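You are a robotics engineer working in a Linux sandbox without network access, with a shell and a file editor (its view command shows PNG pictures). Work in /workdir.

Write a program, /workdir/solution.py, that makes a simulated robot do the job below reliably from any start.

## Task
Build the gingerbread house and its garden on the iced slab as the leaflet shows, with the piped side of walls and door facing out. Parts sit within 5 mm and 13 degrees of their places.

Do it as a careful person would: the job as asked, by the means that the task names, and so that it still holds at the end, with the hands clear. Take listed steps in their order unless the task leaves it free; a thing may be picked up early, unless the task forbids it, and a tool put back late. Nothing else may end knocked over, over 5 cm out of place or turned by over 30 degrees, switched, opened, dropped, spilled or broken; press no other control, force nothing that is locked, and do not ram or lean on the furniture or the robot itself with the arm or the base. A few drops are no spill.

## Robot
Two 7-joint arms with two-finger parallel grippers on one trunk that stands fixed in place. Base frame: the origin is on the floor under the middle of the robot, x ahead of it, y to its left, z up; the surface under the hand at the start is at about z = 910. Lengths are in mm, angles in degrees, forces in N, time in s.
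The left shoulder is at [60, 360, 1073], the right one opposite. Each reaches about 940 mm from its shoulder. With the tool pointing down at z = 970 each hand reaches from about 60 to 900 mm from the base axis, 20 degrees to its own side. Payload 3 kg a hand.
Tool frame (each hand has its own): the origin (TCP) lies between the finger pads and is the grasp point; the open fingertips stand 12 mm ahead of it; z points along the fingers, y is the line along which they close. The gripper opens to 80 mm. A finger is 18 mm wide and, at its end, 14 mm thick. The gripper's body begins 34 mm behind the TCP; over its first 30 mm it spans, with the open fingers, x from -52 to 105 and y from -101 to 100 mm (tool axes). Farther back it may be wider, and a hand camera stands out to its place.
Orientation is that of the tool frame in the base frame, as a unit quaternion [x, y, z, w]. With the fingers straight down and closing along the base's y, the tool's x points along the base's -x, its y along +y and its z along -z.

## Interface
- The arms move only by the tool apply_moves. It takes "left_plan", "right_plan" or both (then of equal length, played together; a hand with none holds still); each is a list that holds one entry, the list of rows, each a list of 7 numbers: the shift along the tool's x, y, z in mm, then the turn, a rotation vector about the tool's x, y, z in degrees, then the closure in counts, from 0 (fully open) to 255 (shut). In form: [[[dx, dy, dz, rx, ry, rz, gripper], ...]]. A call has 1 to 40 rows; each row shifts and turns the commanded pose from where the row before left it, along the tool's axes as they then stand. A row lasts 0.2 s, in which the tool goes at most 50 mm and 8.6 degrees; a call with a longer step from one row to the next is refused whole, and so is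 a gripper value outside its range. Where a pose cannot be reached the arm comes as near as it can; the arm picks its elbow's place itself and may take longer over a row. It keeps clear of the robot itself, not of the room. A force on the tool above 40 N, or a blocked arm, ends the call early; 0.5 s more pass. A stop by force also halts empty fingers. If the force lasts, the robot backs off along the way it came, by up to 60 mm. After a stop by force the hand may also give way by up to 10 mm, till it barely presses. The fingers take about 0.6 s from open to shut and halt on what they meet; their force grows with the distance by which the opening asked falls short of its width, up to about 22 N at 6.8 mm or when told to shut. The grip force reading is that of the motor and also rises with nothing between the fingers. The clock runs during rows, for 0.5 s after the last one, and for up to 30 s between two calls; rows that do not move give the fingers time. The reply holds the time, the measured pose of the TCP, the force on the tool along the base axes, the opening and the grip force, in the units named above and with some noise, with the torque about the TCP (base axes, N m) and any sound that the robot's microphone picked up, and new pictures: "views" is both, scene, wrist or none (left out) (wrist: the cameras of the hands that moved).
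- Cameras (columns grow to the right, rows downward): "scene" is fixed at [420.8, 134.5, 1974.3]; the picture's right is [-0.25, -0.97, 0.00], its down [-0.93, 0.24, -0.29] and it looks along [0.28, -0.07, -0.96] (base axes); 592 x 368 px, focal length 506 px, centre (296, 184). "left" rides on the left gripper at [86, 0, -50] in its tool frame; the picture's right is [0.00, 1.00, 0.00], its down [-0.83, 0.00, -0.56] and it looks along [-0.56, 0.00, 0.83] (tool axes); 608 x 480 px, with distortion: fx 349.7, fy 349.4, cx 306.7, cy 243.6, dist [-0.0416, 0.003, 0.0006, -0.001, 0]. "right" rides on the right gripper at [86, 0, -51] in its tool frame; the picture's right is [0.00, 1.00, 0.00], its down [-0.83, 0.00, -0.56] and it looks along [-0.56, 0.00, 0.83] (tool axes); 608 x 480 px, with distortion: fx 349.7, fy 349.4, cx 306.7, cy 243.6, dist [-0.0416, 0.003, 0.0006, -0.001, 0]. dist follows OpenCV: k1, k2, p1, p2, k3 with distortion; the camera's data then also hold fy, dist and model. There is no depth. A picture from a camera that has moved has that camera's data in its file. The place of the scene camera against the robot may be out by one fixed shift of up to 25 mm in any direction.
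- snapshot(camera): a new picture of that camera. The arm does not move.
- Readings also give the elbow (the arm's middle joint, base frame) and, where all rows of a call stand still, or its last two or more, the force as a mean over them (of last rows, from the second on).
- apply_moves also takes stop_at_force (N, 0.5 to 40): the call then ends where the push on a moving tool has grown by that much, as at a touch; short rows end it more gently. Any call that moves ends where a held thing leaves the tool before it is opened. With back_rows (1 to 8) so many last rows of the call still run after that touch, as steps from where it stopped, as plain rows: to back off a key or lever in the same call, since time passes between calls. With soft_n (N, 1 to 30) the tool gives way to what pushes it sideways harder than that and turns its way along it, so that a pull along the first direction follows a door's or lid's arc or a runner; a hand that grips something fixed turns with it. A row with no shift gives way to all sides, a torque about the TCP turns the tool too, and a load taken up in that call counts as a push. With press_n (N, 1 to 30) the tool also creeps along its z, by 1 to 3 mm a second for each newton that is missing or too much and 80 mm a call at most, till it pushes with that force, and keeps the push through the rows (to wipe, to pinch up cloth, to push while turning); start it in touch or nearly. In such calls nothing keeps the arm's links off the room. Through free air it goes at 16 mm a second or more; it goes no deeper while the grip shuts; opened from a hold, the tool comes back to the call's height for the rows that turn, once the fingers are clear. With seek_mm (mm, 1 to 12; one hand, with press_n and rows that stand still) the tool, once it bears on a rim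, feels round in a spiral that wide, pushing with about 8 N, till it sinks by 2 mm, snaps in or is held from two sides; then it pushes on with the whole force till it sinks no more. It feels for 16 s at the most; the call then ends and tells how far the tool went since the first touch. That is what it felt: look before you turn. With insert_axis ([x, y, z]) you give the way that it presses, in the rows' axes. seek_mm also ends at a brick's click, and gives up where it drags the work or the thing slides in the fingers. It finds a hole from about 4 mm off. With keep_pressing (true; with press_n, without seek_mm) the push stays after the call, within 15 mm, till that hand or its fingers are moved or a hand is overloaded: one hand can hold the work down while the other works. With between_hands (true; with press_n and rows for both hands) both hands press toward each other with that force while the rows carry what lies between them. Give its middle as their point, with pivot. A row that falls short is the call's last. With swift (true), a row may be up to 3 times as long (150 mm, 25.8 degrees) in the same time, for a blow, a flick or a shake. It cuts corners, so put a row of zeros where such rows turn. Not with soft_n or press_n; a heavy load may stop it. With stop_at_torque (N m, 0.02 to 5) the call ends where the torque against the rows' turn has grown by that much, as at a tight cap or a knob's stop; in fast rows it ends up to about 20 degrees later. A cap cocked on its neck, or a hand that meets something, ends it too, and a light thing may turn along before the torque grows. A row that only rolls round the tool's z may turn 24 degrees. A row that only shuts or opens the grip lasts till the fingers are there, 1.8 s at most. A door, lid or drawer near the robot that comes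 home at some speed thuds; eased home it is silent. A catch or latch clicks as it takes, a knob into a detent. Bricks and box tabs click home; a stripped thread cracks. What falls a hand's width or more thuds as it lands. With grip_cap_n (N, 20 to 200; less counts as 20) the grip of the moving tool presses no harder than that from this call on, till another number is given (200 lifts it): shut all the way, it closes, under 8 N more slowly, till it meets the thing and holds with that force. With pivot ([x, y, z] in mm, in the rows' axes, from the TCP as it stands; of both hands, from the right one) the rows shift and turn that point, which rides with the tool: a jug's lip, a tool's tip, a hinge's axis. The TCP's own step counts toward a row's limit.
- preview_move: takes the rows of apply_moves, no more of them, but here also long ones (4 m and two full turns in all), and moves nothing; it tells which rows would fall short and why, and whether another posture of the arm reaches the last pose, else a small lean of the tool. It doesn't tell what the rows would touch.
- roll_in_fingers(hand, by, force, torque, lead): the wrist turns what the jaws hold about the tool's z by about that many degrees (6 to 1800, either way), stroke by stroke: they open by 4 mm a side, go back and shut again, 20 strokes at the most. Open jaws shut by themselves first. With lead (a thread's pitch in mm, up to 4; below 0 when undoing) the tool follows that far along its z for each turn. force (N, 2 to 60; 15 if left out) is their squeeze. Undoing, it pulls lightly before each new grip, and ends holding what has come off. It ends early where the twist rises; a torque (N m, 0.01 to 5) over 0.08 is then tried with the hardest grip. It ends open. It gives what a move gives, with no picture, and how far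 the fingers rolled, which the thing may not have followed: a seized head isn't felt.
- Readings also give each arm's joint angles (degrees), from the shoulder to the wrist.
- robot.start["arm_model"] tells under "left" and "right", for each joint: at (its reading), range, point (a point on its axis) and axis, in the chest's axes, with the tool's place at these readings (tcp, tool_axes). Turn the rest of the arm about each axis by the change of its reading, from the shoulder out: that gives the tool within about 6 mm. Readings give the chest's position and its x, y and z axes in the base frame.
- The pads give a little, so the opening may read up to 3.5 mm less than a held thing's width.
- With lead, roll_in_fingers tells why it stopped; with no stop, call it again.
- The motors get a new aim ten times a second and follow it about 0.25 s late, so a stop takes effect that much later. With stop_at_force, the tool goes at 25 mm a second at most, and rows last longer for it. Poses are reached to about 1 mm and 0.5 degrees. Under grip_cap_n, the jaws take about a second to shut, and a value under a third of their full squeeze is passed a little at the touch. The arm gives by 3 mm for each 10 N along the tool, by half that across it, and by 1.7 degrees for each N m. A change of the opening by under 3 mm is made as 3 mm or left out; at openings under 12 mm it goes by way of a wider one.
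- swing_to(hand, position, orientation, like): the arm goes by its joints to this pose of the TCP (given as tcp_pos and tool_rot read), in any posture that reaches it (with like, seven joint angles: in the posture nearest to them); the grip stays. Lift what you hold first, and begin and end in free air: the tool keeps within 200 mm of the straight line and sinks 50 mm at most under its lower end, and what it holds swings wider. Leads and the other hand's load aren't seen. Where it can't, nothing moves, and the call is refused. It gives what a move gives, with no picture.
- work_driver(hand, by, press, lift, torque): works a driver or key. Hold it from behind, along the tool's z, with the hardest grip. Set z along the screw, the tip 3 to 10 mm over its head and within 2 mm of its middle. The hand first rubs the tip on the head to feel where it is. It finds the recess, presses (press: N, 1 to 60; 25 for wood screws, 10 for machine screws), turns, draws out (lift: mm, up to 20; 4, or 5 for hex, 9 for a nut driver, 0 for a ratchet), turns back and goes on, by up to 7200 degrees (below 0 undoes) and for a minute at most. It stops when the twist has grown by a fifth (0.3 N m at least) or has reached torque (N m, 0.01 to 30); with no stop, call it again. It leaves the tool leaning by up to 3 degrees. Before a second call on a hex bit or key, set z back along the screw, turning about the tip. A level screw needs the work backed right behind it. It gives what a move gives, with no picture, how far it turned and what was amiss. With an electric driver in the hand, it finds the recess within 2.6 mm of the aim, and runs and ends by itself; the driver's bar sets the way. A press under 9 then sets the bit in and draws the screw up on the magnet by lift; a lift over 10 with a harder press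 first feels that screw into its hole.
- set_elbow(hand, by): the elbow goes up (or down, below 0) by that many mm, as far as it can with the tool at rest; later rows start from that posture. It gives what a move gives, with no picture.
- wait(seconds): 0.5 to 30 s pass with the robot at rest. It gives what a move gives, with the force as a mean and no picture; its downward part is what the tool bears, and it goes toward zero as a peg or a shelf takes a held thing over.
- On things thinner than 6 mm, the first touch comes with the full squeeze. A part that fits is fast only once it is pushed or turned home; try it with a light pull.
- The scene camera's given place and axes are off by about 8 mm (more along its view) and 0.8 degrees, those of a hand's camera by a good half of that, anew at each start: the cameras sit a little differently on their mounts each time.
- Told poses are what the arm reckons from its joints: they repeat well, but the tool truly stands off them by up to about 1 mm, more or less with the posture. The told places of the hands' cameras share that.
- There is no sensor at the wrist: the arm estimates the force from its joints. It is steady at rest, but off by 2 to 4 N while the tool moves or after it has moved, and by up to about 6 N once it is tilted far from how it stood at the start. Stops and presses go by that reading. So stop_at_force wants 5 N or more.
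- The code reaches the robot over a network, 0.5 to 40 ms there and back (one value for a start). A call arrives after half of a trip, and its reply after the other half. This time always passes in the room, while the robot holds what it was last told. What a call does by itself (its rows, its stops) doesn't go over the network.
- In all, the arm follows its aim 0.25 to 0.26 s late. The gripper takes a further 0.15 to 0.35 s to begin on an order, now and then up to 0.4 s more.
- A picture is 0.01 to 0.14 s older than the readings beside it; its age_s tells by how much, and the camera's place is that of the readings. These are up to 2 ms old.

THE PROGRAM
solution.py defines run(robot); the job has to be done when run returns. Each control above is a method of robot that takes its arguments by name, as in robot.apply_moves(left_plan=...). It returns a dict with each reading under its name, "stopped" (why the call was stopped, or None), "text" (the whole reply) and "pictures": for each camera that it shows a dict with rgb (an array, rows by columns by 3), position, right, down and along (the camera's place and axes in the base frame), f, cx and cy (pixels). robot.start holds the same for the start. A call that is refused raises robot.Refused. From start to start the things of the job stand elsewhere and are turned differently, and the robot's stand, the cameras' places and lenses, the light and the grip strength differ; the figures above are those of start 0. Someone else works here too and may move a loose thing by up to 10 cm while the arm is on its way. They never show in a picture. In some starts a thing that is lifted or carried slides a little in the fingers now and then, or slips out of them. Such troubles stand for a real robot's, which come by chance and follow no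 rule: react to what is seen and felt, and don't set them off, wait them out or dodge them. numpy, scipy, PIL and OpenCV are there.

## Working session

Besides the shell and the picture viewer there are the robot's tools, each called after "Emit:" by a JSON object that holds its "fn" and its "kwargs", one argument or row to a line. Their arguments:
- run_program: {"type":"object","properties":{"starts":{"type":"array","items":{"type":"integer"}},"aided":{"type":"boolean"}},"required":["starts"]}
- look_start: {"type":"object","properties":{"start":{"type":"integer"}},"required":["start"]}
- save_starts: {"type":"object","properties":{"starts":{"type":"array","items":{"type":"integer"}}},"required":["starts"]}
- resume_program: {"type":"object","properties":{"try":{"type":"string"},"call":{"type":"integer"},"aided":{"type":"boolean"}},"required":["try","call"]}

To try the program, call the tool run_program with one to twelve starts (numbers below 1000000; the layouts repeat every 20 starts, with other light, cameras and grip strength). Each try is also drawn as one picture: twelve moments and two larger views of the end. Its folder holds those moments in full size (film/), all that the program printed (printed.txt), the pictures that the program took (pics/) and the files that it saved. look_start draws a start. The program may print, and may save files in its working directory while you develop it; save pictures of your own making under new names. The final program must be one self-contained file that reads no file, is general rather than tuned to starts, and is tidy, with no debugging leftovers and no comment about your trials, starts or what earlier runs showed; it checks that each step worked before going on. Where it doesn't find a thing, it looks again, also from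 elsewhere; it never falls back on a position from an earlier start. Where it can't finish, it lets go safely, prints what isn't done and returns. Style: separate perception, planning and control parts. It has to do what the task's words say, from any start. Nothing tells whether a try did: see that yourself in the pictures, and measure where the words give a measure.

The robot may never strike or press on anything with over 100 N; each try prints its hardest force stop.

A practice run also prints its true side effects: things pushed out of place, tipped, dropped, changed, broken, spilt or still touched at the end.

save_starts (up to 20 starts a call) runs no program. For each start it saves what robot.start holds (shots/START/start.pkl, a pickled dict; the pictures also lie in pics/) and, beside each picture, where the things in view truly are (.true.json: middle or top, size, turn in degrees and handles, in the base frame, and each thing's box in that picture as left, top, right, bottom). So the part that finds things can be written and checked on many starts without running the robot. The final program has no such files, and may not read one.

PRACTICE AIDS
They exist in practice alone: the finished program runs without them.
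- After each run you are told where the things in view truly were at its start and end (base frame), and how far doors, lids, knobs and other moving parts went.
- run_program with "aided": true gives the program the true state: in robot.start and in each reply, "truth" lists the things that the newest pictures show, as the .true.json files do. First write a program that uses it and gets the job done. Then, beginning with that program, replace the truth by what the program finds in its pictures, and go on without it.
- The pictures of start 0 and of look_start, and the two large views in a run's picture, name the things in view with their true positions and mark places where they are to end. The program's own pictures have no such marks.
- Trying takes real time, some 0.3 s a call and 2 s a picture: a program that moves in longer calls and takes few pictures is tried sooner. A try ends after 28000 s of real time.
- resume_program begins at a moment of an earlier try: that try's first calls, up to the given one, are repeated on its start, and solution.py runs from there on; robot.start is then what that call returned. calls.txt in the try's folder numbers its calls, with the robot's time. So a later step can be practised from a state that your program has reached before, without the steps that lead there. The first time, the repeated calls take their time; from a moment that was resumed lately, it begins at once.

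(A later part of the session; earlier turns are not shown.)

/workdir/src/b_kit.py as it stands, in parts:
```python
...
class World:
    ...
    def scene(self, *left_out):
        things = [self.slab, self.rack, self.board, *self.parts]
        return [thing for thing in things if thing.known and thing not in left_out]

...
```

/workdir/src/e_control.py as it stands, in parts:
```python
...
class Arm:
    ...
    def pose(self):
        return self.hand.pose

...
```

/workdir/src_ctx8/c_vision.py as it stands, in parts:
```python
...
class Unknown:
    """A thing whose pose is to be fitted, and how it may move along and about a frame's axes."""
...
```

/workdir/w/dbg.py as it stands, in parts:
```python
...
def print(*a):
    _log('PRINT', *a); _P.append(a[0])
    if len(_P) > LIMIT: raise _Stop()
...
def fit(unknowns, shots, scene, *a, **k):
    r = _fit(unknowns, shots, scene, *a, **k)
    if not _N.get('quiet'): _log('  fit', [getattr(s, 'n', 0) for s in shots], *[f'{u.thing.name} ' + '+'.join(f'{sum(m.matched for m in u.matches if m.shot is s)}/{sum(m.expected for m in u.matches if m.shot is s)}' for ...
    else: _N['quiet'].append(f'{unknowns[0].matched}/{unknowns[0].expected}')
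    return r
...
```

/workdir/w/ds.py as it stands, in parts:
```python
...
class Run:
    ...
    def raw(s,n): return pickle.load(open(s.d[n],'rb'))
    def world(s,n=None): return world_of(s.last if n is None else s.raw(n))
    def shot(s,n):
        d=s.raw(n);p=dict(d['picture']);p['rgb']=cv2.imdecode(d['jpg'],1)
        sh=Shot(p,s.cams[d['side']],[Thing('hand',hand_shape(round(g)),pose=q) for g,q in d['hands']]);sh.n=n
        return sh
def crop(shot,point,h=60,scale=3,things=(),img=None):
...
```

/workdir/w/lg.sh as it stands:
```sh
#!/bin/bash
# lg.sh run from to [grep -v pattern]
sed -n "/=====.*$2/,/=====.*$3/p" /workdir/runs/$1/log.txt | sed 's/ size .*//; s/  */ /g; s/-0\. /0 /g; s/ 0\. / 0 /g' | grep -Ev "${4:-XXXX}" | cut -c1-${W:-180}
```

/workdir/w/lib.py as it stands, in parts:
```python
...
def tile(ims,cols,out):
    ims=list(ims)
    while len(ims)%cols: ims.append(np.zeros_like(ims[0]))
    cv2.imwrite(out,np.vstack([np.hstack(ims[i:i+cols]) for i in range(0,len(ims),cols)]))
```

```bash
cd /workdir; W=230 w/lg.sh 023_start131 "set in the left fence" "set in the left stick" | head -90
```

```text
[919 228s] ===== set in the left fence
[923 229s] recognise [246, 247] left fence 0.91 188/206 88/153 [618.57 529.82 941.62] x [ 1. -0.03 -0.01] z [ 0.01 0 1. ] belief-truth [-0.43 -0.18 0.62]
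[923 229s] plan left fence | left g1.0 c0.0 gap78 at[ 0 0. 24.] z[-0.01 0 -1. ] | left g1.0 c0.0 gap78 at[ 0 0. 24.] z[0 0 -1.]
[925 229s] fit [246, 247, 248] left fence 112/120+75/86+142/149 d[ 0.14 0.04 -0.06 -0.04 -0.21 0.01]
[926 229s] opening left 78 80.0 0.0
[928 229s] feel left short 0.4 [-0.6 1.4 1.5]
[930 229s] opening left 0 57.3 19.8
[936 230s] fit [249] slab 208/215 d[-0.04 -0.38 0 0 0 -0.05]
[941 231s] fit [250, 251] left fence 39/86+120/153 d[-2.46 0.12 2.06 0.2 4.04 0.07] slab 202/215+161/167 d[-0.25 0.71 0 0 0 -0.01]
[941 231s] fit [250] left fence 75/89 d[-0.17 0 1.57 0 -0.13 0 ]
[941 232s] fit [250, 251] left fence 38/87+124/152 d[-2.47 0.12 0.51 0.19 4.27 0.07] slab 202/215+161/167 d[-0.25 0.72 0 0 0 -0.01]
[941 232s] fit [250] left fence 77/92 d[-0.15 0 1.5 0 15. 0 ]
[941 232s] fit [250, 251] left fence 37/86+123/152 d[-2.53 0.12 0.6 0.18 4.22 0.05] slab 202/215+161/167 d[-0.25 0.72 0 0 0 -0.01]
[941 232s] fit [250] left fence 77/92 d[ -0.16 0 1.48 0 -14.86 0 ]
[941 233s] fit [250, 251] left fence 38/86+123/152 d[-2.52 0.12 0.62 0.18 4.08 0.06] slab 202/215+161/167 d[-0.25 0.72 0 0 0 -0.01]
[941 233s] fit [250] left fence 75/88 d[-0.34 0 -6.48 0 0.48 0 ]
[941 233s] fit [250, 251] left fence 37/86+123/152 d[-2.4 0.12 0.57 0.18 3.75 0.05] slab 202/215+161/167 d[-0.25 0.72 0 0 0 -0.01]
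[941 233s] fit [250] left fence 74/92 d[-2.38 0 -6.14 0 15.48 0 ]
[941 234s] fit [250, 251] left fence 37/86+124/152 d[-2.47 0.12 0.54 0.16 3.82 0.05] slab 202/215+161/167 d[-0.25 0.72 0 0 0 -0.01]
[941 234s] fit [250] left fence 66/88 d[ 1.62 0 -6.08 0 -14.5 0 ]
[941 234s] fit [250, 251] left fence 37/86+124/152 d[-2.34 0.12 0.44 0.16 3.8 0.05] slab 202/215+161/167 d[-0.25 0.72 0 0 0 -0.01]
[941 235s] fit [250] left fence 35/79 d[ 1.22 0 1.4 0 15.23 0 ]
[941 235s] fit [250, 251] left fence 31/87+135/152 d[ 3.7 0.09 0.08 -0.07 -9.89 -0.11] slab 202/215+161/167 d[-0.29 0.73 0 0 0 -0.01]
[941 235s] fit [250] left fence 9/52 d[ 1.75 0 3.96 0 -5.39 0 ]
[941 236s] fit [250, 251] left fence 31/86+129/152 d[ 1.11 0.1 -3.19 -0.05 25.32 -0.17] slab 202/215+161/167 d[-0.27 0.74 0 0 0 -0.01]
[941 236s] fit [250] left fence 37/78 d[ 1.05 0 2.67 0 3.58 0 ]
[941 236s] fit [250, 251] left fence 32/87+134/152 d[ 4.16 0.1 0.93 0 -13.24 -0.04] slab 202/215+161/167 d[-0.29 0.73 0 0 0 -0.01]
[941 236s] fit [250] left fence 55/86 d[ 0.71 0 -2.17 0 4.41 0 ]
[941 237s] fit [250, 251] left fence 29/87+133/153 d[ 2.45 0.06 -3.66 0.13 1.44 0.08] slab 202/215+161/167 d[-0.28 0.76 0 0 0 -0.01]
[941 237s] fit [250] left fence 30/89 d[ 3.75 0 -3.71 0 10.88 0 ]
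[941 237s] fit [250, 251] left fence 32/86+129/152 d[-1.4 0.11 -3.68 -0.08 9.1 -0.17] slab 202/215+161/167 d[-0.26 0.73 0 0 0 -0.01]
[941 237s] fit [250] left fence 55/86 d[ 2.66 0 0.02 0 -10.42 0 ]
[941 238s] fit [250, 251] left fence 30/86+136/153 d[ 2.27 0.03 -3.53 0.03 1.35 -0.07] slab 202/215+161/167 d[-0.28 0.77 0 0 0 -0.01]
[941 238s] fit [250] left fence 62/91 d[-7.55 0 1.27 0 -1.89 0 ]
[941 238s] fit [250, 251] left fence 39/86+122/152 d[-3.04 0.14 0.59 0.12 5.84 -0.06] slab 202/215+161/167 d[-0.25 0.71 0 0 0 -0.01]
[941 239s] fit [250] left fence 76/89 d[-7.85 0 3.56 0 15.07 0 ]
[941 239s] fit [250, 251] left fence 37/86+122/152 d[-2.55 0.12 0.62 0.17 4.15 0.05] slab 202/215+161/167 d[-0.25 0.72 0 0 0 -0.01]
[941 239s] fit [250] left fence 53/93 d[ -6.56 0 -0.79 0 -19.19 0 ]
[941 240s] fit [250, 251] left fence 62/87+105/152 d[-2.54 0.11 -0.22 0.26 6.62 0.09] slab 202/215+161/167 d[-0.25 0.68 0 0 0 -0.01]
[941 240s] fit [250] left fence 36/87 d[ -0.18 0 -6.65 0 -16.76 0 ]
[941 240s] fit [250, 251] left fence 70/87+90/151 d[-6.31 0.14 -0.59 -0.01 18.17 -0.23] slab 202/215+161/167 d[-0.22 0.7 0 0 0 -0.01]
[941 240s] fit [250] left fence 35/84 d[-1.9 0 -4.97 0 -3.07 0 ]
[941 241s] fit [250, 251] left fence 70/87+90/152 d[-6.87 0.11 -0.4 0.04 19.49 -0.16] slab 202/215+161/167 d[-0.21 0.69 0 0 0 -0.01]
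[941 241s] fit [250] left fence 68/90 d[ -5.94 0 -8.28 0 -14.49 0 ]
[941 241s] fit [250, 251] left fence 38/87+122/152 d[-2.43 0.12 0.62 0.18 3.65 0.06] slab 202/215+161/167 d[-0.25 0.72 0 0 0 -0.01]
[941 241s] measured [ 0.44 0.57 29.1 -0.2 3.81 -0.18] in hand [-2.46 0.12 2.06 0.2 4.04 0.07] belief-truth [-2.14 -0.49 -0.94]
[948 242s] fit [252, 253] left fence 8/49+104/122 d[-0.65 0.02 0.09 0.11 0.42 0.19] slab 171/190+111/111 d[ 0.19 0.14 0 0 0 -0.02]
[948 242s] fit [252] left fence 42/55 d[ 2.42 0 -0.34 0 -4.56 0 ]
[948 243s] fit [252, 253] left fence 8/49+107/125 d[-3.44 0 0.77 0.06 5.97 0.15] slab 171/190+111/111 d[-0.04 0.18 0 0 0 -0.01]
[948 243s] fit [252] left fence 38/53 d[ 2.46 0 -0.44 0 10.36 0 ]
[948 243s] fit [252, 253] left fence 8/49+107/125 d[-3.47 0 0.87 0.04 6.02 0.14] slab 171/190+111/111 d[-0.04 0.18 0 0 0 -0.01]
[948 243s] fit [252] left fence 52/80 d[ 2.17 0 0.69 0 -13.73 0 ]
[948 244s] fit [252, 253] left fence 9/49+104/125 d[-3.2 0.01 -0.55 0.03 0.66 0.09] slab 170/189+111/111 d[-0.04 0.18 0 0 0 -0.01]
[948 244s] fit [252] left fence 20/52 d[-4.1 0 -3.19 0 8.32 0 ]
[948 244s] fit [252, 253] left fence 8/49+105/126 d[ 2.32 0.02 -4.23 0.02 -6.14 0.08] slab 170/189+110/111 d[-0.07 0.19 0 0 0 -0.01]
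[948 244s] fit [252] left fence 16/43 d[-5.34 0 -2.63 0 14.89 0 ]
[948 245s] fit [252, 253] left fence 1/37+109/122 d[ 1.96 -0.03 -4.34 -0.05 -2.61 -0.18] slab 170/189+112/112 d[-0.07 0.2 0 0 0 0 ]
[948 245s] fit [252] left fence 27/55 d[-2.24 0 -3.32 0 -5.24 0 ]
[948 245s] fit [252, 253] left fence 8/49+105/126 d[ 2.44 0.02 -4.08 0.02 -7.49 0.07] slab 170/189+109/110 d[-0.07 0.19 0 0 0 -0.01]
[948 246s] fit [252] left fence 13/33 d[-10.2 0 -5.64 0 8.98 0 ]
[948 246s] fit [252, 253] left fence 11/28+12/101 d[ 1.47 0.36 -3.47 0.06 2.52 -0.35] slab 173/206+113/136 d[-0.07 0.31 0 0 0 0 ]
[948 246s] fit [252] left fence 9/32 d[-6.03 0 -5.65 0 11.82 0 ]
[948 247s] fit [252, 253] left fence 12/34+9/100 d[ 0.61 0.41 -0.83 -0.18 0.04 0.03] slab 173/206+111/135 d[-0.06 0.3 0 0 0 0 ]
[948 247s] fit [252] left fence 13/37 d[-3.82 0 0.69 0 14.96 0 ]
[948 247s] fit [252, 253] left fence 28/65+78/141 d[ 8.28 -0.03 -1.05 0.35 -9.28 -0.17] slab 155/169+110/110 d[-0.1 0.22 0 0 0 0.02]
[948 247s] fit [252] left fence 18/46 d[ 4.12 0 -3.83 0 4.66 0 ]
[948 248s] fit [252, 253] left fence 5/46+110/122 d[ 2.09 0.01 -4.2 0.17 -3.62 0.23] slab 171/190+110/111 d[-0.07 0.19 0 0 0 -0.01]
[948 248s] fit [252] left fence 23/45 d[ 2.49 0 -4.45 0 13.13 0 ]
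[948 248s] fit [252, 253] left fence 1/38+109/122 d[ 2.02 -0.03 -4.49 -0.07 -1.06 -0.23] slab 170/189+112/112 d[-0.07 0.2 0 0 0 0 ]
[948 249s] fit [252] left fence 18/39 d[-2.1 0 0.56 0 10.68 0 ]
[948 249s] fit [252, 253] left fence 26/65+73/147 d[ 4.32 -0.09 -6.05 -0.11 -7.69 -0.08] slab 152/165+89/89 d[-0.08 0.26 0 0 0 0.02]
[948 249s] fit [252] left fence 41/55 d[-5.53 0 -0.96 0 -4.27 0 ]
[948 250s] fit [252, 253] left fence 8/49+107/125 d[-3.47 0.01 0.77 0.05 5.71 0.14] slab 171/190+111/111 d[-0.04 0.18 0 0 0 -0.01]
[948 250s] fit [252] left fence 40/55 d[-5.39 0 1.05 0 10.29 0 ]
[948 250s] fit [252, 253] left fence 8/49+107/125 d[-3.5 0.01 0.82 0.04 6.07 0.14] slab 171/190+111/111 d[-0.04 0.18 0 0 0 -0.01]
[948 250s] fit [252] left fence 55/81 d[ -5.36 0 -2.22 0 -12.24 0 ]
[948 251s] fit [252, 253] left fence 8/49+104/125 d[-3.39 0 0.56 0.03 -0.61 0.06] slab 170/189+110/110 d[-0.04 0.16 0 0 0 -0.01]
[948 251s] fit [252] left fence 43/57 d[-4.92 0 -8.99 0 -4.51 0 ]
[948 251s] fit [252, 253] left fence 8/49+107/125 d[-3.44 0 0.8 0.06 5.91 0.15] slab 171/190+111/111 d[-0.04 0.18 0 0 0 -0.01]
[948 252s] fit [252] left fence 24/66 d[-9.48 0 -2.79 0 16.55 0 ]
[948 252s] fit [252, 253] left fence 7/49+107/125 d[-1.57 0.01 -2.43 0.09 0.25 0.17] slab 171/190+111/111 d[-0.05 0.18 0 0 0 -0.01]
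[948 252s] fit [252] left fence 40/54 d[ -2.52 0 -10.5 0 -19.24 0 ]
[948 253s] fit [252, 253] left fence 8/49+107/125 d[-3.42 0.01 0.72 0.04 5.66 0.14] slab 171/190+111/111 d[-0.04 0.18 0 0 0 -0.01]
[948 253s] measured [ 0.22 0.03 10.84 0.24 0.67 0.06] in hand [-3.09 0 2.17 0.11 4.45 0.19] belief-truth [-2.67 0.36 -1.16]
[952 253s] TEXT ["stopped in row 5 (left hand): the force on the tool changed by as much as was asked; the commanded pose now lies on the row's line, as far along as the tool got"]
[952 253s] feel left short 6.4 [-3. 1.8 1.1]
[954 253s] fit [254, 255] left fence 3/41+99/113 d[-0.18 -0.02 -0.03 0.12 -0.18 -0.03] slab 150/161+103/103 d[-0.15 -0.29 0 0 0 -0.02]
[954 253s] fit [254] left fence 30/44 d[ 3.38 0 -0.3 0 -6.42 0 ]
[954 254s] fit [254, 255] left fence 3/40+102/113 d[-3.64 -0.02 0.65 0.09 4.39 -0.11] slab 150/161+103/103 d[-0.2 -0.3 0 0 0 -0.02]
[954 254s] fit [254] left fence 33/49 d[ 3.29 0 -0.51 0 8.91 0 ]
```

```bash
cd /workdir; cat w/v.py; cat w/ds.py; cat src/c_vision.py
```

```text
"v.py RUN part n1 n2 ... [-h half] : crops round a part in saved shots"
from ds import *
a=sys.argv[1:];h=70
if '-h' in a: i=a.index('-h');h=int(a[i+1]);del a[i:i+2]
r=Run(a[0]);ims=[]
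for n in a[2:]:
    n,_,m=n.partition(':');w=r.world(int(m or n));p=[t for t in [*w.parts,w.slab,w.rack,w.board] if t.name==a[1]][0]
    ims.append(cv2.resize(crop(r.shot(int(n)),p.middle,h,3,[p]),(400,400),interpolation=cv2.INTER_AREA))
tile(ims,min(len(ims),4),'/workdir/pics/v.png')
"loads the shots that dbg.py saved in a run folder"
from lib import *
def world_of(d):
    w=World();names={t.name:t for t in [w.slab,w.rack,w.board,w.backdrop,*w.parts]}
    for n,(p,c) in d['world'].items(): names[n].local=p
    for n,(p,c) in d['world'].items():
        if c in names: names[n].put_on(names[c])
    return w
class Run:
        s.d={int(f[-7:-4]):f for f in glob.glob(f'/workdir/runs/{path}/s[0-9]*.pkl')}
        s.cams={'left':Camera(),'right':Camera()}
        s.last=s.raw(max(s.d))
        for c,(m,g) in zip(s.cams.values(),s.last['mounts']): c.mount.value=m;c.gains=g
    def raw(s,n): return pickle.load(open(s.d[n],'rb'))
    def world(s,n=None): return world_of(s.last if n is None else s.raw(n))
    def shot(s,n):
        d=s.raw(n);p=dict(d['picture']);p['rgb']=cv2.imdecode(d['jpg'],1)
        sh=Shot(p,s.cams[d['side']],[Thing('hand',hand_shape(round(g)),pose=q) for g,q in d['hands']]);sh.n=n
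        return sh
def crop(shot,point,h=60,scale=3,things=(),img=None):
    im=np.uint8(shot.rgb[:,:,::-1]) if img is None else np.uint8(np.dstack([img]*3)*255)
    im=cv2.resize(im,None,fx=scale,fy=scale,interpolation=cv2.INTER_CUBIC)
    for t in things:
        for c in t.colours:
            l,_=outline(t,c,[],shot.pose[:3,3])
            for p in shot.project(apply(t.pose,l)): cv2.circle(im,tuple(np.int32((p+.5)*scale)),1,(255,0,255),-1)
    c=np.int32(shot.project(np.array(point,float))*scale);H=h*scale
    im=cv2.copyMakeBorder(im,H,H,H,H,0);c=np.clip(c,0,[im.shape[1]-2*H,im.shape[0]-2*H])
    return cv2.rotate(im[c[1]:c[1]+2*H,c[0]:c[0]+2*H],cv2.ROTATE_180)
def recal(st):
    r=Run(f'008_start{st}');m,P=pickle.load(open('recal.pkl','rb'))[st]
    for k,c in r.cams.items(): c.mount.value=m[k]
    w=r.world();w.slab.pose=P
    return r,w
def plan_view(shot,frame,xr,yr,z,s=3,shape=None):
    a=np.arange(yr[1],yr[0],-1/s);b=np.arange(xr[1],xr[0],-1/s);A,B=np.meshgrid(a,b)
    uv=shot.project(apply(frame,np.dstack([B,A,A*0+z]))).astype('f4')
    im=np.uint8(np.clip(cv2.remap(shot.rgb,uv[...,0],uv[...,1],cv2.INTER_CUBIC),0,255))[:,:,::-1].copy()
    for v in range(int(yr[0])//20*20+20,int(yr[1]),20): x=int((yr[1]-v)*s);cv2.putText(im,str(v),(x-10,im.shape[0]-12),0,.35,(255,0,0));cv2.line(im,(x,im.shape[0]-8),(x,im.shape[0]),(255,0,0))
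    for v in range(int(xr[0])//20*20+20,int(xr[1]),20): y=int((xr[1]-v)*s);cv2.putText(im,str(v),(9,y+3),0,.35,(255,0,0));cv2.line(im,(0,y),(8,y),(255,0,0))
    if shape:
        for c,p in shape.pieces:
            cv2.polylines(im,[cv2.convexHull(np.int32(np.c_[(yr[1]-p[:,1])*s,(xr[1]-p[:,0])*s]))],True,(0,255,0),1)
    return im
def refit_tray(w,tray,shots):
    parts=w.load(tray);pieces=[(c,apply(p.local,k)) for p in parts for c,k in p.shape.pieces]
    t=Thing('t',Shape(tray.shape.pieces+pieces),('brown','green'),tray.pose);u=Unknown(t,[10,10,.5,0,0,4]);fit([u],shots,[],(8,4,3,2));tray.pose=t.pose
    t.colours=('wood','brown','green');u2=Unknown(t,[.01]*6);fit([u2],shots,[],(4,2));return u,u2
def state_world(run,call):
    d=pickle.load(open(f'/workdir/runs/{run}/st{call:04d}.pkl','rb'));w=World();names={t.name:t for t in [w.slab,w.rack,w.board,w.backdrop,*w.parts]}
    for n,(p,c) in d['world'].items(): names[n].local,names[n].carrier=p,names.get(c)
    return w
class FA:
    def __init__(s,side): s.side=side;s.shoulder=np.array([60,360 if side=='left' else -360,1073.])
ARMS=[FA('left'),FA('right')]
def show(plan): return [f'{h.arm.side} g{h.grip.cost:.1f} c{h.cost:.1f} gap{h.gap} {h.part[:3,3]} z{h.tool[:3,2]}' for h in plan] if plan else None
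# --------------------------------------------------------------------------------------------
# Perception: pictures, colours, coarse search and edge fitting
# --------------------------------------------------------------------------------------------

CAMERA_IN_TOOL = shift(86.05, 0, -51) @ turn(z=90) @ turn(x=-34.23)
LOOKALIKES = {
    "dark": ("black", "brown", "chocolate", "cocoa", "green", "hand", "red", "stripe"),
    "chocolate": ("black", "brown", "cocoa", "dark", "hand"),
    "brown": ("black", "chocolate", "cocoa", "dark", "piping", "red", "stripe"),
    "cocoa": ("black", "brown", "chocolate", "dark", "hand", "piping", "red", "stripe"),
    "piping": ("", "black", "dark", "green", "hand", "pink", "white", "wood", "yellow"),
    "white": ("", "hand", "pink", "piping"),
    "wood": ("brown", "chocolate", "cocoa", "green", "yellow"),
    "pink": ("", "red", "white"),
    "stripe": ("brown", "chocolate", "cocoa", "dark", "hand", "red"),
    "red": ("dark", "hand", "stripe"), "green": ("hand", "stripe"), "yellow": ("hand", "piping")}
CLOSE_UP = 170.0


def ramp(values, zero_at, one_at):
    return np.clip((values - zero_at) / (one_at - zero_at), 0, 1)


class Offset:
    """An unknown small correction of a pose, with its expected spread in mm and degrees."""

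    def __init__(self, spread):
        self.spread = np.maximum(spread, 1e-4)
        self.value = np.zeros(6)


class Camera:
    """What is learnt about a hand camera: how it sits on its mount, and how it shows white."""

    def __init__(self):
        self.mount = Offset([4, 4, 8, 0.5, 0.5, 0.5])
        self.gains = np.ones(3, np.float32)


class Shot:
    """One picture, together with the hands as they stood when it was taken."""

    def __init__(self, picture, camera, hands=()):
        self.rgb, self.camera, self.hands = np.asarray(picture["rgb"], np.float32), camera, list(hands)
        left, _, right = np.linalg.svd(np.array([picture["right"], picture["down"], picture["along"]], float).T)
        self.told = shift(*picture["position"])
        self.told[:3, :3] = left @ right
        self.focal = np.array([picture["f"], picture.get("fy", picture["f"])])
        self.centre = np.array([picture["cx"], picture["cy"]])
        self.distortion = np.asarray(picture.get("dist", np.zeros(5)), float)
        self.error = Offset([0.35, 0.35, 0.35, 0.03, 0.03, 0.03])
        self.cues = {}

    @property
    def pose(self):
        return self.told @ twist(self.camera.mount.value) @ twist(self.error.value)

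    def project(self, points):
        local = apply(inverse(self.pose), points)
        x, y = np.moveaxis(np.clip(local[..., :2] / np.maximum(local[..., 2:], 1), -2, 2), -1, 0)
        k1, k2, p1, p2, k3 = self.distortion
        r2 = x * x + y * y
        gain = 1 + r2 * (k1 + r2 * (k2 + r2 * k3))
        flat = np.stack([x * gain + 2 * p1 * x * y + p2 * (r2 + 2 * x * x),
                         y * gain + p1 * (r2 + 2 * y * y) + 2 * p2 * x * y], -1)
        return flat * self.focal + self.centre

    def shows(self, pixels, border=4):
        return ((pixels > border) & (pixels < np.array(self.rgb.shape[1::-1]) - 1 - border)).all(-1)

    def cue(self, colour):
        """For each pixel, from 0 to 1, how much it looks like the given colour of the kit."""
        if colour not in self.cues:
            self.cues[colour] = colour_cue(cv2.GaussianBlur(self.rgb, (0, 0), 0.6) * self.camera.gains, colour)
        return self.cues[colour]


def colour_cue(rgb, colour):
    red, green, blue = np.moveaxis(np.log(rgb + 12), -1, 0)
    warmth, yellowness = red - green, green - blue
    grey = rgb.mean(2)
    if colour in ("dark", "chocolate"):
        surround = cv2.morphologyEx(grey, cv2.MORPH_CLOSE, np.ones((61, 61) if colour == "dark" else (15, 15), np.uint8))
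        return ramp(grey / (surround + 1), 0.65, 0.35) if colour == "dark" else ramp(grey / (surround + 1), 0.8, 0.5)
    if colour in ("brown", "cocoa", "piping"):
        brown = ramp(warmth - 0.4 * yellowness, 0.18, 0.38) * ramp(warmth - yellowness, 1.0, 0.6)
        if colour == "piping":
            return 1 - np.maximum(brown, ramp(grey, 55, 30))
        return brown if colour == "brown" else np.maximum(brown, ramp(grey, 105, 62))
    if colour == "red":
        return ramp(warmth - yellowness, 0.25, 0.65)
    if colour == "stripe":
        return ramp(cv2.morphologyEx(warmth - 0.8 * np.maximum(yellowness, 0), cv2.MORPH_TOPHAT, np.ones((31, 31), np.uint8)), 0.1, 0.4)
    if colour == "green":
        return ramp(-warmth, 0.15, 0.45)
    if colour == "yellow":
        return ramp(yellowness - 1.3 * warmth, 0.45, 0.75) * ramp(-warmth, 0.4, 0.2)
    if colour == "wood":
        return ramp(yellowness - 0.3 * warmth, 0.14, 0.28)
    if colour == "pink":
        return ramp(warmth - yellowness, 0.12, 0.25) * ramp(yellowness, 0.15, 0.0)
    return ramp(np.abs(warmth) + np.abs(yellowness), 0.36, 0.16) * ramp(grey, 50, 90)


def sample(image, pixels):
    pixels = pixels.astype(np.float32)
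    return cv2.remap(image, pixels[..., 0], pixels[..., 1], cv2.INTER_LINEAR)


def cast(things, origin, points):
    """What the lines of sight through points meet first: its distance, its index and its colour."""
    rays = unit(points - origin)
    depth, owner, colour = np.full(len(rays), np.inf), np.full(len(rays), -1), np.full(len(rays), "", "U12")
    for index, thing in enumerate(things):
        pose = thing.pose
        distance, piece = thing.shape.hit(apply(inverse(pose), origin), rays @ pose[:3, :3])
        nearer = distance < depth
        depth[nearer], owner[nearer], colour[nearer] = distance[nearer], index, thing.shape.colours[piece[nearer]]
    return depth, owner, colour


def outline(thing, colour, others, eye, focal=350.0):
    """The points of a thing's edges that part one of its colours from other colours, seen from eye.

    Returns the points in the thing's frame, and for each a step out of the colour: one pixel,
    or in a close-up about half a millimetre.
    """
    local, directions, normals, colours = thing.shape.edges
    local_eye = apply(inverse(thing.pose), eye)
    keep = (np.einsum("nfk,nk->nf", normals, local_eye - local).max(1) > 0) & (colours == colour)
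    local, normals, sight = local[keep], normals[keep], local[keep] - local_eye
    distance = np.linalg.norm(sight, axis=1)
    across = unit(np.cross(sight, directions[keep])) * np.maximum(distance, CLOSE_UP)[:, None] / focal
    probes = apply(thing.pose, local + np.array([-1.2, -0.1, 0.1, 2.5, -2.5, 1.2])[:, None, None] * across)
    depth, owner, met = (a.reshape(6, -1) for a in cast([thing, *others], eye, probes.reshape(-1, 3)))
    inside = (owner == 0) & (met == colour)
    outside = ~np.isin(met, (colour, *LOOKALIKES[colour])) & ((owner == 0) | (depth > distance - 4))
    forwards = inside[0] & inside[1] & outside[2] & outside[3]
    backwards = inside[5] & inside[2] & outside[1] & outside[4]
    across = across * np.where(forwards, 1, -1)[:, None]
    rounding = unit(across) - normals.sum(1) / (1 + dot(normals[:, 0], normals[:, 1]))
    on_silhouette = np.where(forwards, owner[2], owner[1]) != 0
    local = local + thing.shape.bevel * on_silhouette[:, None] * dot(rounding, unit(across)) * unit(across)
    return local[forwards | backwards], across[forwards | backwards]


def edge_slopes(points, normals, camera, focal, frame):
    """How far edge points move in a picture as they shift along and turn about a frame's axes."""
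    seen = apply(inverse(camera), points)
    pull = normals * focal / seen[:, 2:]
    pull = np.c_[pull, -(pull * seen[:, :2]).sum(1) / seen[:, 2]] @ camera[:3, :3].T @ frame[:3, :3]
    return np.c_[pull, np.radians(np.cross(apply(inverse(frame), points), pull))]


class EdgeMatch:
    """The outline of one of a thing's colours, paired with the edges that a picture shows near it."""

    def __init__(self, thing, colour, others, shot, reach):
        self.thing, self.colour, self.shot = thing, colour, shot
        local, across = outline(thing, colour, [*others, *shot.hands], shot.pose[:3, 3], shot.focal[0])
        pixels = shot.project(apply(thing.pose, local))
        seen = shot.shows(pixels)
        self.expected = int(seen.sum())
        self.local, self.normals, self.targets = np.zeros((0, 3)), np.zeros((0, 2)), np.zeros((0, 2))
        if self.expected:
            local, pixels = local[seen], pixels[seen]
            normals = self.image_normals(local, across[seen], pixels)
            offsets, found = self.find_edges(pixels, normals, reach)
            self.local, self.normals = local[found], (normals / dot(normals, normals))[found]
            self.targets = (pixels + normals * offsets[:, None])[found]

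    def image_normals(self, local, across, pixels):
        sight = local - apply(inverse(self.thing.pose), self.shot.pose[:3, 3])
        along = self.shot.project(apply(self.thing.pose, local + np.cross(unit(sight), across))) - pixels
        outwards = self.shot.project(apply(self.thing.pose, local + across)) - pixels
        normals = unit(along[:, ::-1] * [1, -1])
        return normals * np.sign(dot(normals, outwards)) * np.maximum(CLOSE_UP / np.sqrt(dot(sight, sight)), 1)

    def find_edges(self, pixels, normals, reach):
        """Along each normal: where the colour ends, first by its cue and then by the light's mix."""
        steps = np.arange(-reach - 2, reach + 2.01, 0.5)
        cue = sample(self.shot.cue(self.colour), pixels[:, None] + steps[:, None] * normals[:, None])
        kernel = np.array([[1, 1, 1, 1, 0, -1, -1, -1, -1]], np.float32) / 4
        drop, steps = cv2.filter2D(cue, -1, kernel)[:, 4:-4], steps[4:-4]
        best = (drop * np.exp(-0.4 * (steps / reach) ** 2)).argmax(1)
        rows = np.arange(len(best))
        fine = steps[best][:, None] + np.arange(-3, 3.01, 0.25)
        light = (sample(self.shot.rgb, pixels[:, None] + fine[..., None] * normals[:, None]) / 255) ** 2
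        contrast = unit(light[:, -8:].mean(1) - light[:, :8].mean(1))
        profile = np.einsum("nsk,nk->ns", light, contrast)
        slope = cv2.GaussianBlur(profile[:, 4:] - profile[:, :-4], (7, 1), 1.5)
        peak = slope[:, 2:-2].argmax(1) + 2
        before, top, after = (slope[rows, peak + k] for k in (-1, 0, 1))
        between = np.clip(0.5 * (before - after) / np.minimum(before - 2 * top + after, -1e-6), -1, 1)
        return fine[rows, peak + 2] + 0.25 * between, drop[rows, best] > 0.35

    def residuals(self):
        return ((self.shot.project(apply(self.thing.pose, self.local)) - self.targets) * self.normals).sum(1)

    @property
    def matched(self):
        return int((np.abs(self.residuals()) < 1.2).sum())

    def slopes(self, frame):
        return edge_slopes(apply(self.thing.pose, self.local), self.normals, self.shot.pose, self.shot.focal, frame)


class Unknown:
    """A thing whose pose is to be fitted, and how it may move along and about a frame's axes."""

    def __init__(self, thing, spread, frame=None):
        self.thing, self.offset = thing, Offset(spread)
        self.frame = shift(*thing.middle) if frame is None else frame
        self.local = inverse(self.frame) @ thing.pose
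        self.expected = self.matched = 0

    @property
    def support(self):
        """The share of the expected outline that the pictures bear out."""
        return self.matched / max(self.expected, 12)

    @property
    def refuted(self):
        """Whether enough of the outline should be in view to tell that the thing is not there."""
        return self.matched < 0.5 * self.expected - 4

    @property
    def merit(self):
        return 2 * self.matched - self.expected

    @property
    def pose(self):
        return self.frame @ twist(self.offset.value) @ self.local


def fit(unknowns, shots, scene, reaches=(6, 4, 2.5, 2), calibrate=False):
    """Moves things, and within their own accuracy the cameras, till outlines and pictures agree."""
    offsets = [unknown.offset for unknown in unknowns] + [shot.error for shot in shots]
    offsets += list({shot.camera.mount for shot in shots}) if calibrate else []
    column = {offset: slice(6 * k, 6 * k + 6) for k, offset in enumerate(offsets)}
    stiffness = np.concatenate([offset.spread for offset in offsets]) ** -2.0
    for reach in reaches:
        matches = [(unknown, EdgeMatch(unknown.thing, colour, [t for t in scene if t is not unknown.thing], shot, reach))
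                   for unknown in unknowns for colour in unknown.thing.colours for shot in shots]
        for tolerance in (reach / 2, reach / 3, reach / 4, reach / 4):
            normal = np.diag(stiffness)
            gradient = stiffness * np.concatenate([offset.value for offset in offsets])
            for unknown, match in matches:
                residuals = match.residuals()
                slopes = np.zeros((len(residuals), len(stiffness)))
                slopes[:, column[unknown.offset]] = match.slopes(unknown.frame @ shift(*unknown.offset.value[:3]))
                for offset in (match.shot.error, match.shot.camera.mount):
                    if offset in column:
                        slopes[:, column[offset]] = -match.slopes(match.shot.pose)
                weights = 1 / (tolerance ** 2 + residuals ** 2) / (1 + (residuals / (3 * tolerance)) ** 2)
                normal += slopes.T @ (slopes * weights[:, None])
                gradient += slopes.T @ (residuals * weights)
            step = np.linalg.solve(normal, -gradient)
            for offset in offsets:
                offset.value = offset.value + step[column[offset]]
            for unknown in unknowns:
                unknown.thing.pose = unknown.pose
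    for unknown in unknowns:
        unknown.matches = [match for owner, match in matches if owner is unknown]
        unknown.expected = sum(match.expected for match in unknown.matches)
        unknown.matched = sum(match.matched for match in unknown.matches)
    return unknowns[0].support


def fill(canvas, pixels, value):
    cv2.fillConvexPoly(canvas, cv2.convexHull(np.int32(np.round(pixels * 8))), value, shift=3)


class Clues:
    """Where pictures show each colour, apart from the things that are known."""

    def __init__(self, shots, scene):
        self.shots, self.scene, self.maps = shots, scene, {}

    def evidence(self, shot, colour):
        """From 0 to 1; zero where a hand is in the way or a known thing explains the colour."""
        if (shot, colour) not in self.maps:
            silent, back = np.zeros(shot.rgb.shape[:2], np.uint8), inverse(shot.pose)
            for thing in [*self.scene, *shot.hands]:
                for piece_colour, corners in thing.shape.pieces:
                    if piece_colour in (colour, "hand", *LOOKALIKES[colour]):
                        points = apply(thing.pose, corners)
                        if apply(back, points)[:, 2].min() > 15:
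                            fill(silent, shot.project(points), 1)
            self.maps[shot, colour] = shot.cue(colour) * (cv2.dilate(silent, np.ones((7, 7), np.uint8)) == 0)
        return self.maps[shot, colour]


class Floor:
    """A picture's evidence for a colour, laid out on a level plane round a centre."""

    def __init__(self, clues, shot, colour, centre, half_size, cell):
        self.colour, self.centre, self.cell, self.eye = colour, centre, cell, shot.pose[:3, 3]
        self.half = int(half_size / cell)
        steps = np.arange(-self.half, self.half + 1) * cell
        self.evidence = sample(clues.evidence(shot, colour), shot.project(centre + np.dstack(np.meshgrid(steps, steps, [0]))))

    def cells(self, points):
        """Where points fall on the plane as the camera sees them, in cells from its centre."""
        sight = points - self.eye
        on_plane = self.eye + sight * (self.centre[2] - self.eye[2]) / np.minimum(sight[..., 2:], -1)
        return (on_plane - self.centre)[..., :2] / self.cell

    def agreement(self, shape, pose, rim):
        """How well the patches that a shape shows of this colour fit, for each cell of its middle."""
        middle = self.cells(apply(pose, shape.middle))
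        cells, grow = self.cells(apply(pose, shape.corners)) - middle, max(1, round(rim / self.cell))
        half = min(int(np.abs(cells).max()) + grow + 1, self.half)
        inside, whole = np.zeros((2, 2 * half + 1, 2 * half + 1), np.uint8)
        fill(whole, cells + half, 1)
        rows, columns = np.nonzero(whole)
        ground = self.centre + np.c_[columns - half + middle[0], rows - half + middle[1], 0 * rows] * self.cell
        depth, _, colours = cast([Thing("trial", shape, pose=pose)], self.eye, ground)
        inside[rows, columns], whole[rows, columns] = colours == self.colour, np.isfinite(depth)
        around = cv2.dilate(inside, np.ones((2 * grow + 1,) * 2, np.uint8)) - inside
        if inside.sum() < 0.65 * whole.sum():
            around *= whole
        template = np.float32(inside / max(inside.sum(), 1) - around / max(around.sum(), 1))
        return cv2.filter2D(self.evidence, -1, template, borderType=cv2.BORDER_CONSTANT)


def sweep(shape, colour, clues, centre, turns, radius, lifts=(0,), cell=1.5, rim=4):
    """Tries a shape at each given orientation, with its middle anywhere near centre.

    Returns (score, pose) for the best place at each orientation, best first. Each picture
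    adds up to 1 to the score.
    """
    half_size = radius + 1.5 * shape.radius + 2 * max(np.abs(lifts))
    floors = [Floor(clues, shot, colour, centre, half_size, cell) for shot in clues.shots
              if shot.shows(shot.project(centre), -350 * radius / np.linalg.norm(shot.pose[:3, 3] - centre))]
    steps = np.arange(-radius, radius + cell / 2, cell)
    middles = centre + np.stack(np.meshgrid(steps, steps, lifts), -1).reshape(len(steps), -1, 3)
    lookups = [floor.cells(middles) + floor.half for floor in floors]
    results = []
    for orientation in turns:
        pose = placed_at(centre, orientation) @ shift(*-shape.middle)
        scores = np.zeros(middles.shape[:2])
        for floor, lookup in zip(floors, lookups):
            scores += sample(floor.agreement(shape, pose, rim), lookup)
        best = np.unravel_index(scores.argmax(), scores.shape)
        results.append((float(scores[best]), shift(*middles[best] - centre) @ pose))
    return sorted(results, key=lambda result: -result[0])
```

```bash
cd /workdir/w; python3 v.py 023_start131 "left fence" 250:252 251:252 252:254 253:254 254:256 255:256 -h 110; cd ..; W=200 w/lg.sh 023_start131 "set in the left fence" "set in the left stick" "fit \[" | head -70
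```

```text
[919 228s] ===== set in the left fence
[923 229s] recognise [246, 247] left fence 0.91 188/206 88/153 [618.57 529.82 941.62] x [ 1. -0.03 -0.01] z [ 0.01 0 1. ] belief-truth [-0.43 -0.18 0.62]
[923 229s] plan left fence | left g1.0 c0.0 gap78 at[ 0 0. 24.] z[-0.01 0 -1. ] | left g1.0 c0.0 gap78 at[ 0 0. 24.] z[0 0 -1.]
[926 229s] opening left 78 80.0 0.0
[928 229s] feel left short 0.4 [-0.6 1.4 1.5]
[930 229s] opening left 0 57.3 19.8
[941 241s] measured [ 0.44 0.57 29.1 -0.2 3.81 -0.18] in hand [-2.46 0.12 2.06 0.2 4.04 0.07] belief-truth [-2.14 -0.49 -0.94]
[948 253s] measured [ 0.22 0.03 10.84 0.24 0.67 0.06] in hand [-3.09 0 2.17 0.11 4.45 0.19] belief-truth [-2.67 0.36 -1.16]
[952 253s] TEXT ["stopped in row 5 (left hand): the force on the tool changed by as much as was asked; the commanded pose now lies on the row's line, as far along as the tool got"]
[952 253s] feel left short 6.4 [-3. 1.8 1.1]
[954 264s] measured [ 0.77 0.35 5.44 0.22 -0.2 0.3 ] in hand [-3.28 -0.03 2.13 0.13 4.27 -0.03] belief-truth [-3.06 -0.2 -1.56]
[955 264s] PRINT Setback (lowering the left fence): it stopped 5 mm and 0 degrees from its place.
[962 276s] measured [-1.55 0.54 32.71 -0.02 -3.34 -0.07] in hand [-0.53 0.1 0.98 0.38 1.13 0.23] belief-truth [-0.79 -0.31 -0.32]
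[969 287s] measured [-0.95 -0.18 10.04 0.37 6.73 0.5 ] in hand [-2.86 -0.09 1.98 -0.27 7.76 -0.31] belief-truth [-1.71 -0.44 -1.09]
[973 299s] measured [-0.43 0.01 10.68 -0.19 0.48 -0.21] in hand [-2.69 -0.1 1.99 -0.02 8.05 -0.09] belief-truth [-2.19 0.24 -1.32]
[979 299s] feel left short 0.6 [-2.3 0.5 1.3]
[981 310s] measured [-0.44 -0.26 -0.48 -0.21 -0.01 -0.02] in hand [-2.44 -0.06 1.94 0 8.14 -0.07] belief-truth [-1.99 0.5 -0.48]
[984 310s] opening left 65 65.2 0.1
[986 310s] opening left 78 78.2 0.1
[990 311s] IN PLACE left fence False [ 3.39 13.59] [ 3.39 -0.05 -0.01] belief-truth [-0.2 0.24 -0.01]
[990 311s] PRINT Setback (set in the left fence): it is not seen in its place after it was let go.
[990 311s] ===== set in the left fence
[995 312s] recognise [267, 268] left fence 0.87 218/250 101/196 [570.91 211.21 939.79] x [ 0.97 0 -0.25] z [ 0.25 0 0.97] belief-truth [-0.09 0.21 0.79]
[1008 315s] IN PLACE plain gable True [0.63 0.27] [-0.02 0.51 -0.38] belief-truth [-0.2 -1. 0.12]
[1008 317s] IN PLACE star gable True [0.69 0.33] [ 0.1 -0.59 -0.34] belief-truth [-0.07 -0.87 0.16]
[1008 318s] IN PLACE left side wall True [0.73 0.67] [-0.32 0.25 -0.6 ] belief-truth [ 0.6 -1.16 -0.6 ]
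[1008 319s] IN PLACE right side wall True [0.7 1.01] [-0.15 -0.62 0.29] belief-truth [ 0.51 -1.02 0.29]
[1008 321s] IN PLACE chimney True [0.71 0.43] [-0.29 -0.28 0.59] belief-truth [ 0.26 -0.74 1.09]
[1008 322s] IN PLACE door True [0.61 0.8 ] [-0.51 -0.3 0.14] belief-truth [-0.22 -0.55 0.14]
[1008 324s] IN PLACE right roof panel True [1.12 0.88] [-0.7 -0.75 0.45] belief-truth [-0.02 -1.58 0.56]
[1008 326s] IN PLACE left roof panel True [2.1 1.27] [-1.94 0.77 0.29] belief-truth [-0.03 -0.12 0.4 ]
[1008 327s] IN PLACE wafer roll True [0.23 0.89] [0.17 0.15 0.07] belief-truth [-0.06 -0.25 0.87]
[1008 329s] IN PLACE green tree True [0.72 0.1 ] [ 0.19 -0.22 -0.66] belief-truth [ 0.21 -0.39 -0.16]
[1008 331s] IN PLACE white tree True [1.05 1.06] [-0.57 -0.01 -0.88] belief-truth [ 0.47 -0.22 -0.88]
[1008 332s] IN PLACE red gumdrop True [0.62 3.38] [0.62 0.02 0.06] 
[1008 333s] IN PLACE green gumdrop True [1.47 3.14] [-1.01 -0.91 0.55] 
[1008 334s] IN PLACE yellow gumdrop True [1.06 3.58] [-0.54 -0.78 0.46] 
[1008 335s] IN PLACE right fence True [0.85 0.8 ] [-0.78 -0.17 0.29] belief-truth [-0.16 -0.2 0.29]
[1012 336s] recognise [275, 276] left fence 0.94 225/240 133/207 [571.11 211.17 939.85] x [ 0.97 -0.01 -0.25] z [0.25 0 0.97] belief-truth [0.11 0.17 0.85]
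[1012 336s] plan left fence | left g1.4 c0.1 gap78 at[ 0 0. 28.] z[-0.08 0 -1. ] | left g1.4 c0.2 gap78 at[ 0 0. 28.] z[ 0.17 0 -0.98]
[1015 337s] opening left 78 78.2 0.0
[1017 337s] feel left short 0.6 [-0.7 1.2 0.2]
[1020 337s] opening left 0 57.1 20.4
[1030 348s] measured [ 0.9 -0.95 30.35 0.52 -2.08 0.41] in hand [-0.4 0.08 0.71 0.25 2.09 -0.61] belief-truth [-0.25 0.01 -0.66]
[1037 359s] measured [ 0.11 0 10.38 -0.08 -0.53 0.36] in hand [-0.85 -0.03 0.91 0.44 2.38 -0.57] belief-truth [-1.32 0.12 -0.62]
[1043 359s] feel left short 0.4 [-1.2 0.6 1.4]
[1045 370s] measured [-0.08 0.34 -0.83 0.07 -0.55 -0.22] in hand [-1.28 -0.02 1.06 0.55 2.86 -0.44] belief-truth [-1.64 0.24 -0.83]
[1048 370s] opening left 65 65.1 0.1
[1050 370s] opening left 78 78.1 0.1
[1054 371s] IN PLACE left fence True [0.45 0.58] [ 0.32 -0.27 0.16] belief-truth [-0.07 -0.25 0.16]
[1054 371s] ===== set in the left stick
```

View /workdir/pics/v.png

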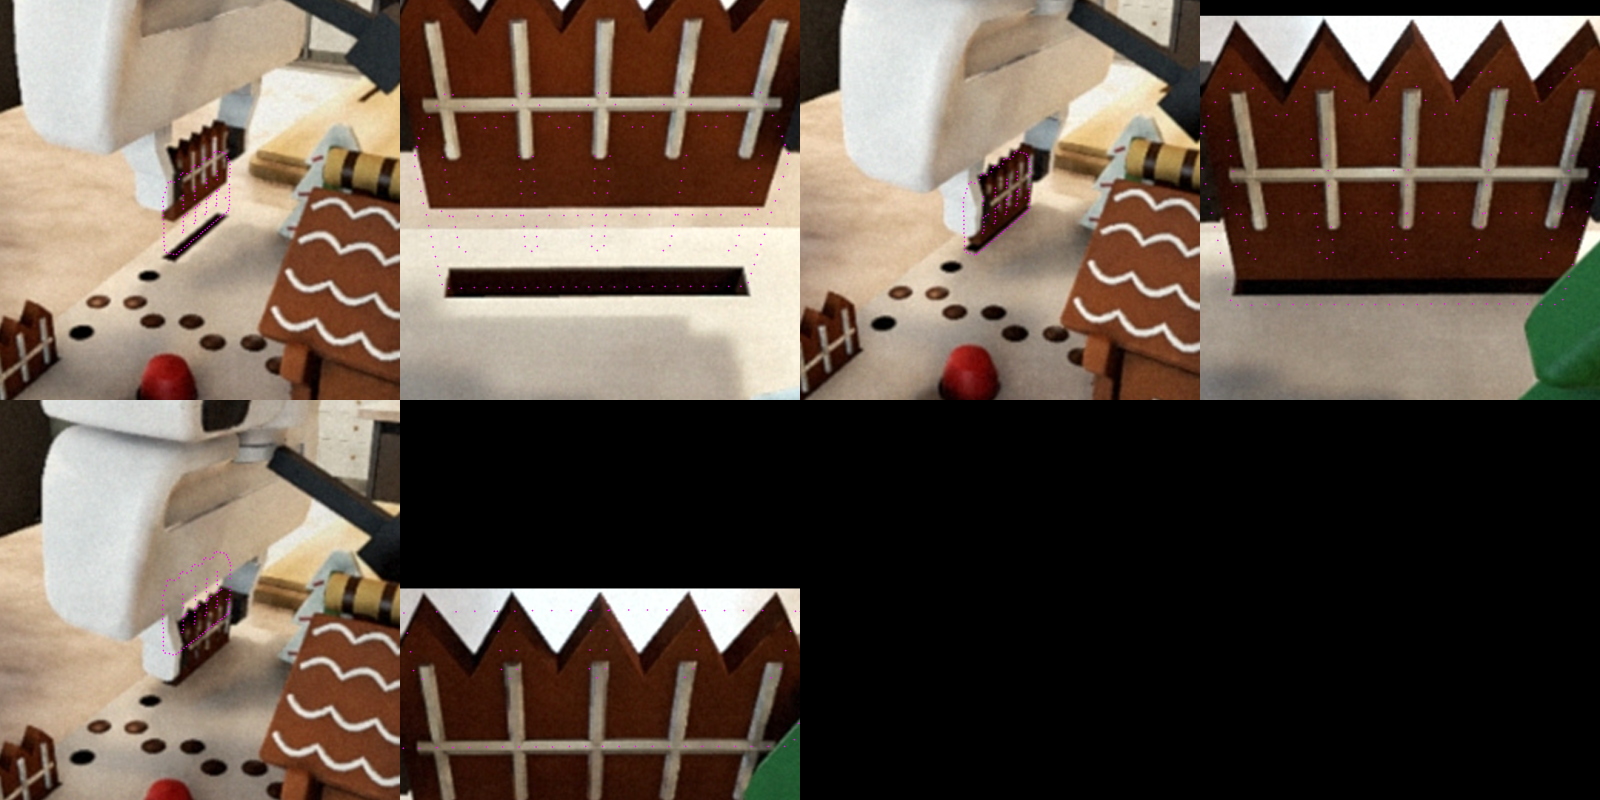

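```bash
cd /workdir/w; cat > t40.py <<'E'
from ds import *
r=Run('023_start131')
w=r.world(250);p=[t for t in w.parts if t.name=='left fence'][0]
d=r.raw(251);print(d['side'],d['world']['left fence'][1],[t for t in d['truth'] if 'fence' in t['name']] if not isinstance(d['truth'],dict) else [t for t in d['truth']['things'] if 'fence' in t['name']])
hand=d['hands'][0][1];s0,s1=r.shot(250),r.shot(251)
print(p.middle, [m for m,g in d['mounts']])
p0=p.pose.copy();ims=[]
for shots in ([s0],[s1],[s0,s1]):
    for s in (s0,s1): s.error.value[:]=0
    p.pose=p0;u=Unknown(p,[3,.5,3,.6,4.5,.6],hand);g=Unknown(w.slab,[1,1,0,0,0,.3],w.slab.pose)
    fit([u,g],shots,w.scene(),(8,4,2.5,2));print(u.offset.value,[(m.colour,m.matched,m.expected) for m in u.matches],p.middle,[s.error.value for s in shots])
    ims+=[cv2.resize(crop(s,p.middle,h,k,[p]),(800,600),interpolation=cv2.INTER_AREA) for s,h,k in((s1,190,3),)]
tile(ims,2,'/workdir/pics/v.png')
E
python3 t40.py
```

```text
left hand [{'name': 'gingerbread fence', 'centre': [568.0, 211.0, 969.0], 'size': [60.0, 7.0, 38.0], 'yaw': 90.0, 'tilt': 1, 'foot_top_z': [950.0, 988.0]}, {'name': 'gingerbread fence', 'centre': [567.0, 63.0, 939.0], 'size': [60.0, 7.0, 38.0], 'yaw': 90.0, 'tilt': 0, 'foot_top_z': [920.0, 958.0]}]
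[567.98 210.6  970.1 ] [array([ 5.37, -3.41,  0.72, -0.59,  0.05,  0.12]), array([ 2.7 ,  1.93, -0.22,  0.05, -0.66,  0.05])]
[-0.15  0.05  1.26 -0.43  0.55 -0.66] [('brown', 47, 52), ('piping', 28, 37)] [567.87 210.51 968.84] [array([-0.02,  0.09, -0.02, -0.01, -0.  , -0.  ])]
[-3.45 -0.19  2.55 -0.27  5.16 -0.47] [('brown', 68, 71), ('piping', 66, 80)] [564.97 210.79 967.59] [array([ 0.24, -0.3 ,  0.29,  0.01, -0.02, -0.01])]
[-2.34  0.07  2.02  0.19  3.7   0.03] [('brown', 33, 50), ('brown', 64, 72), ('piping', 7, 36), ('piping', 53, 79)] [565.95 210.56 968.1 ] [array([-0.18,  0.43,  0.38, -0.02,  0.  , -0.03]), array([ 0.47, -0.32,  0.21,  0.01, -0.02,  0.01])]
```

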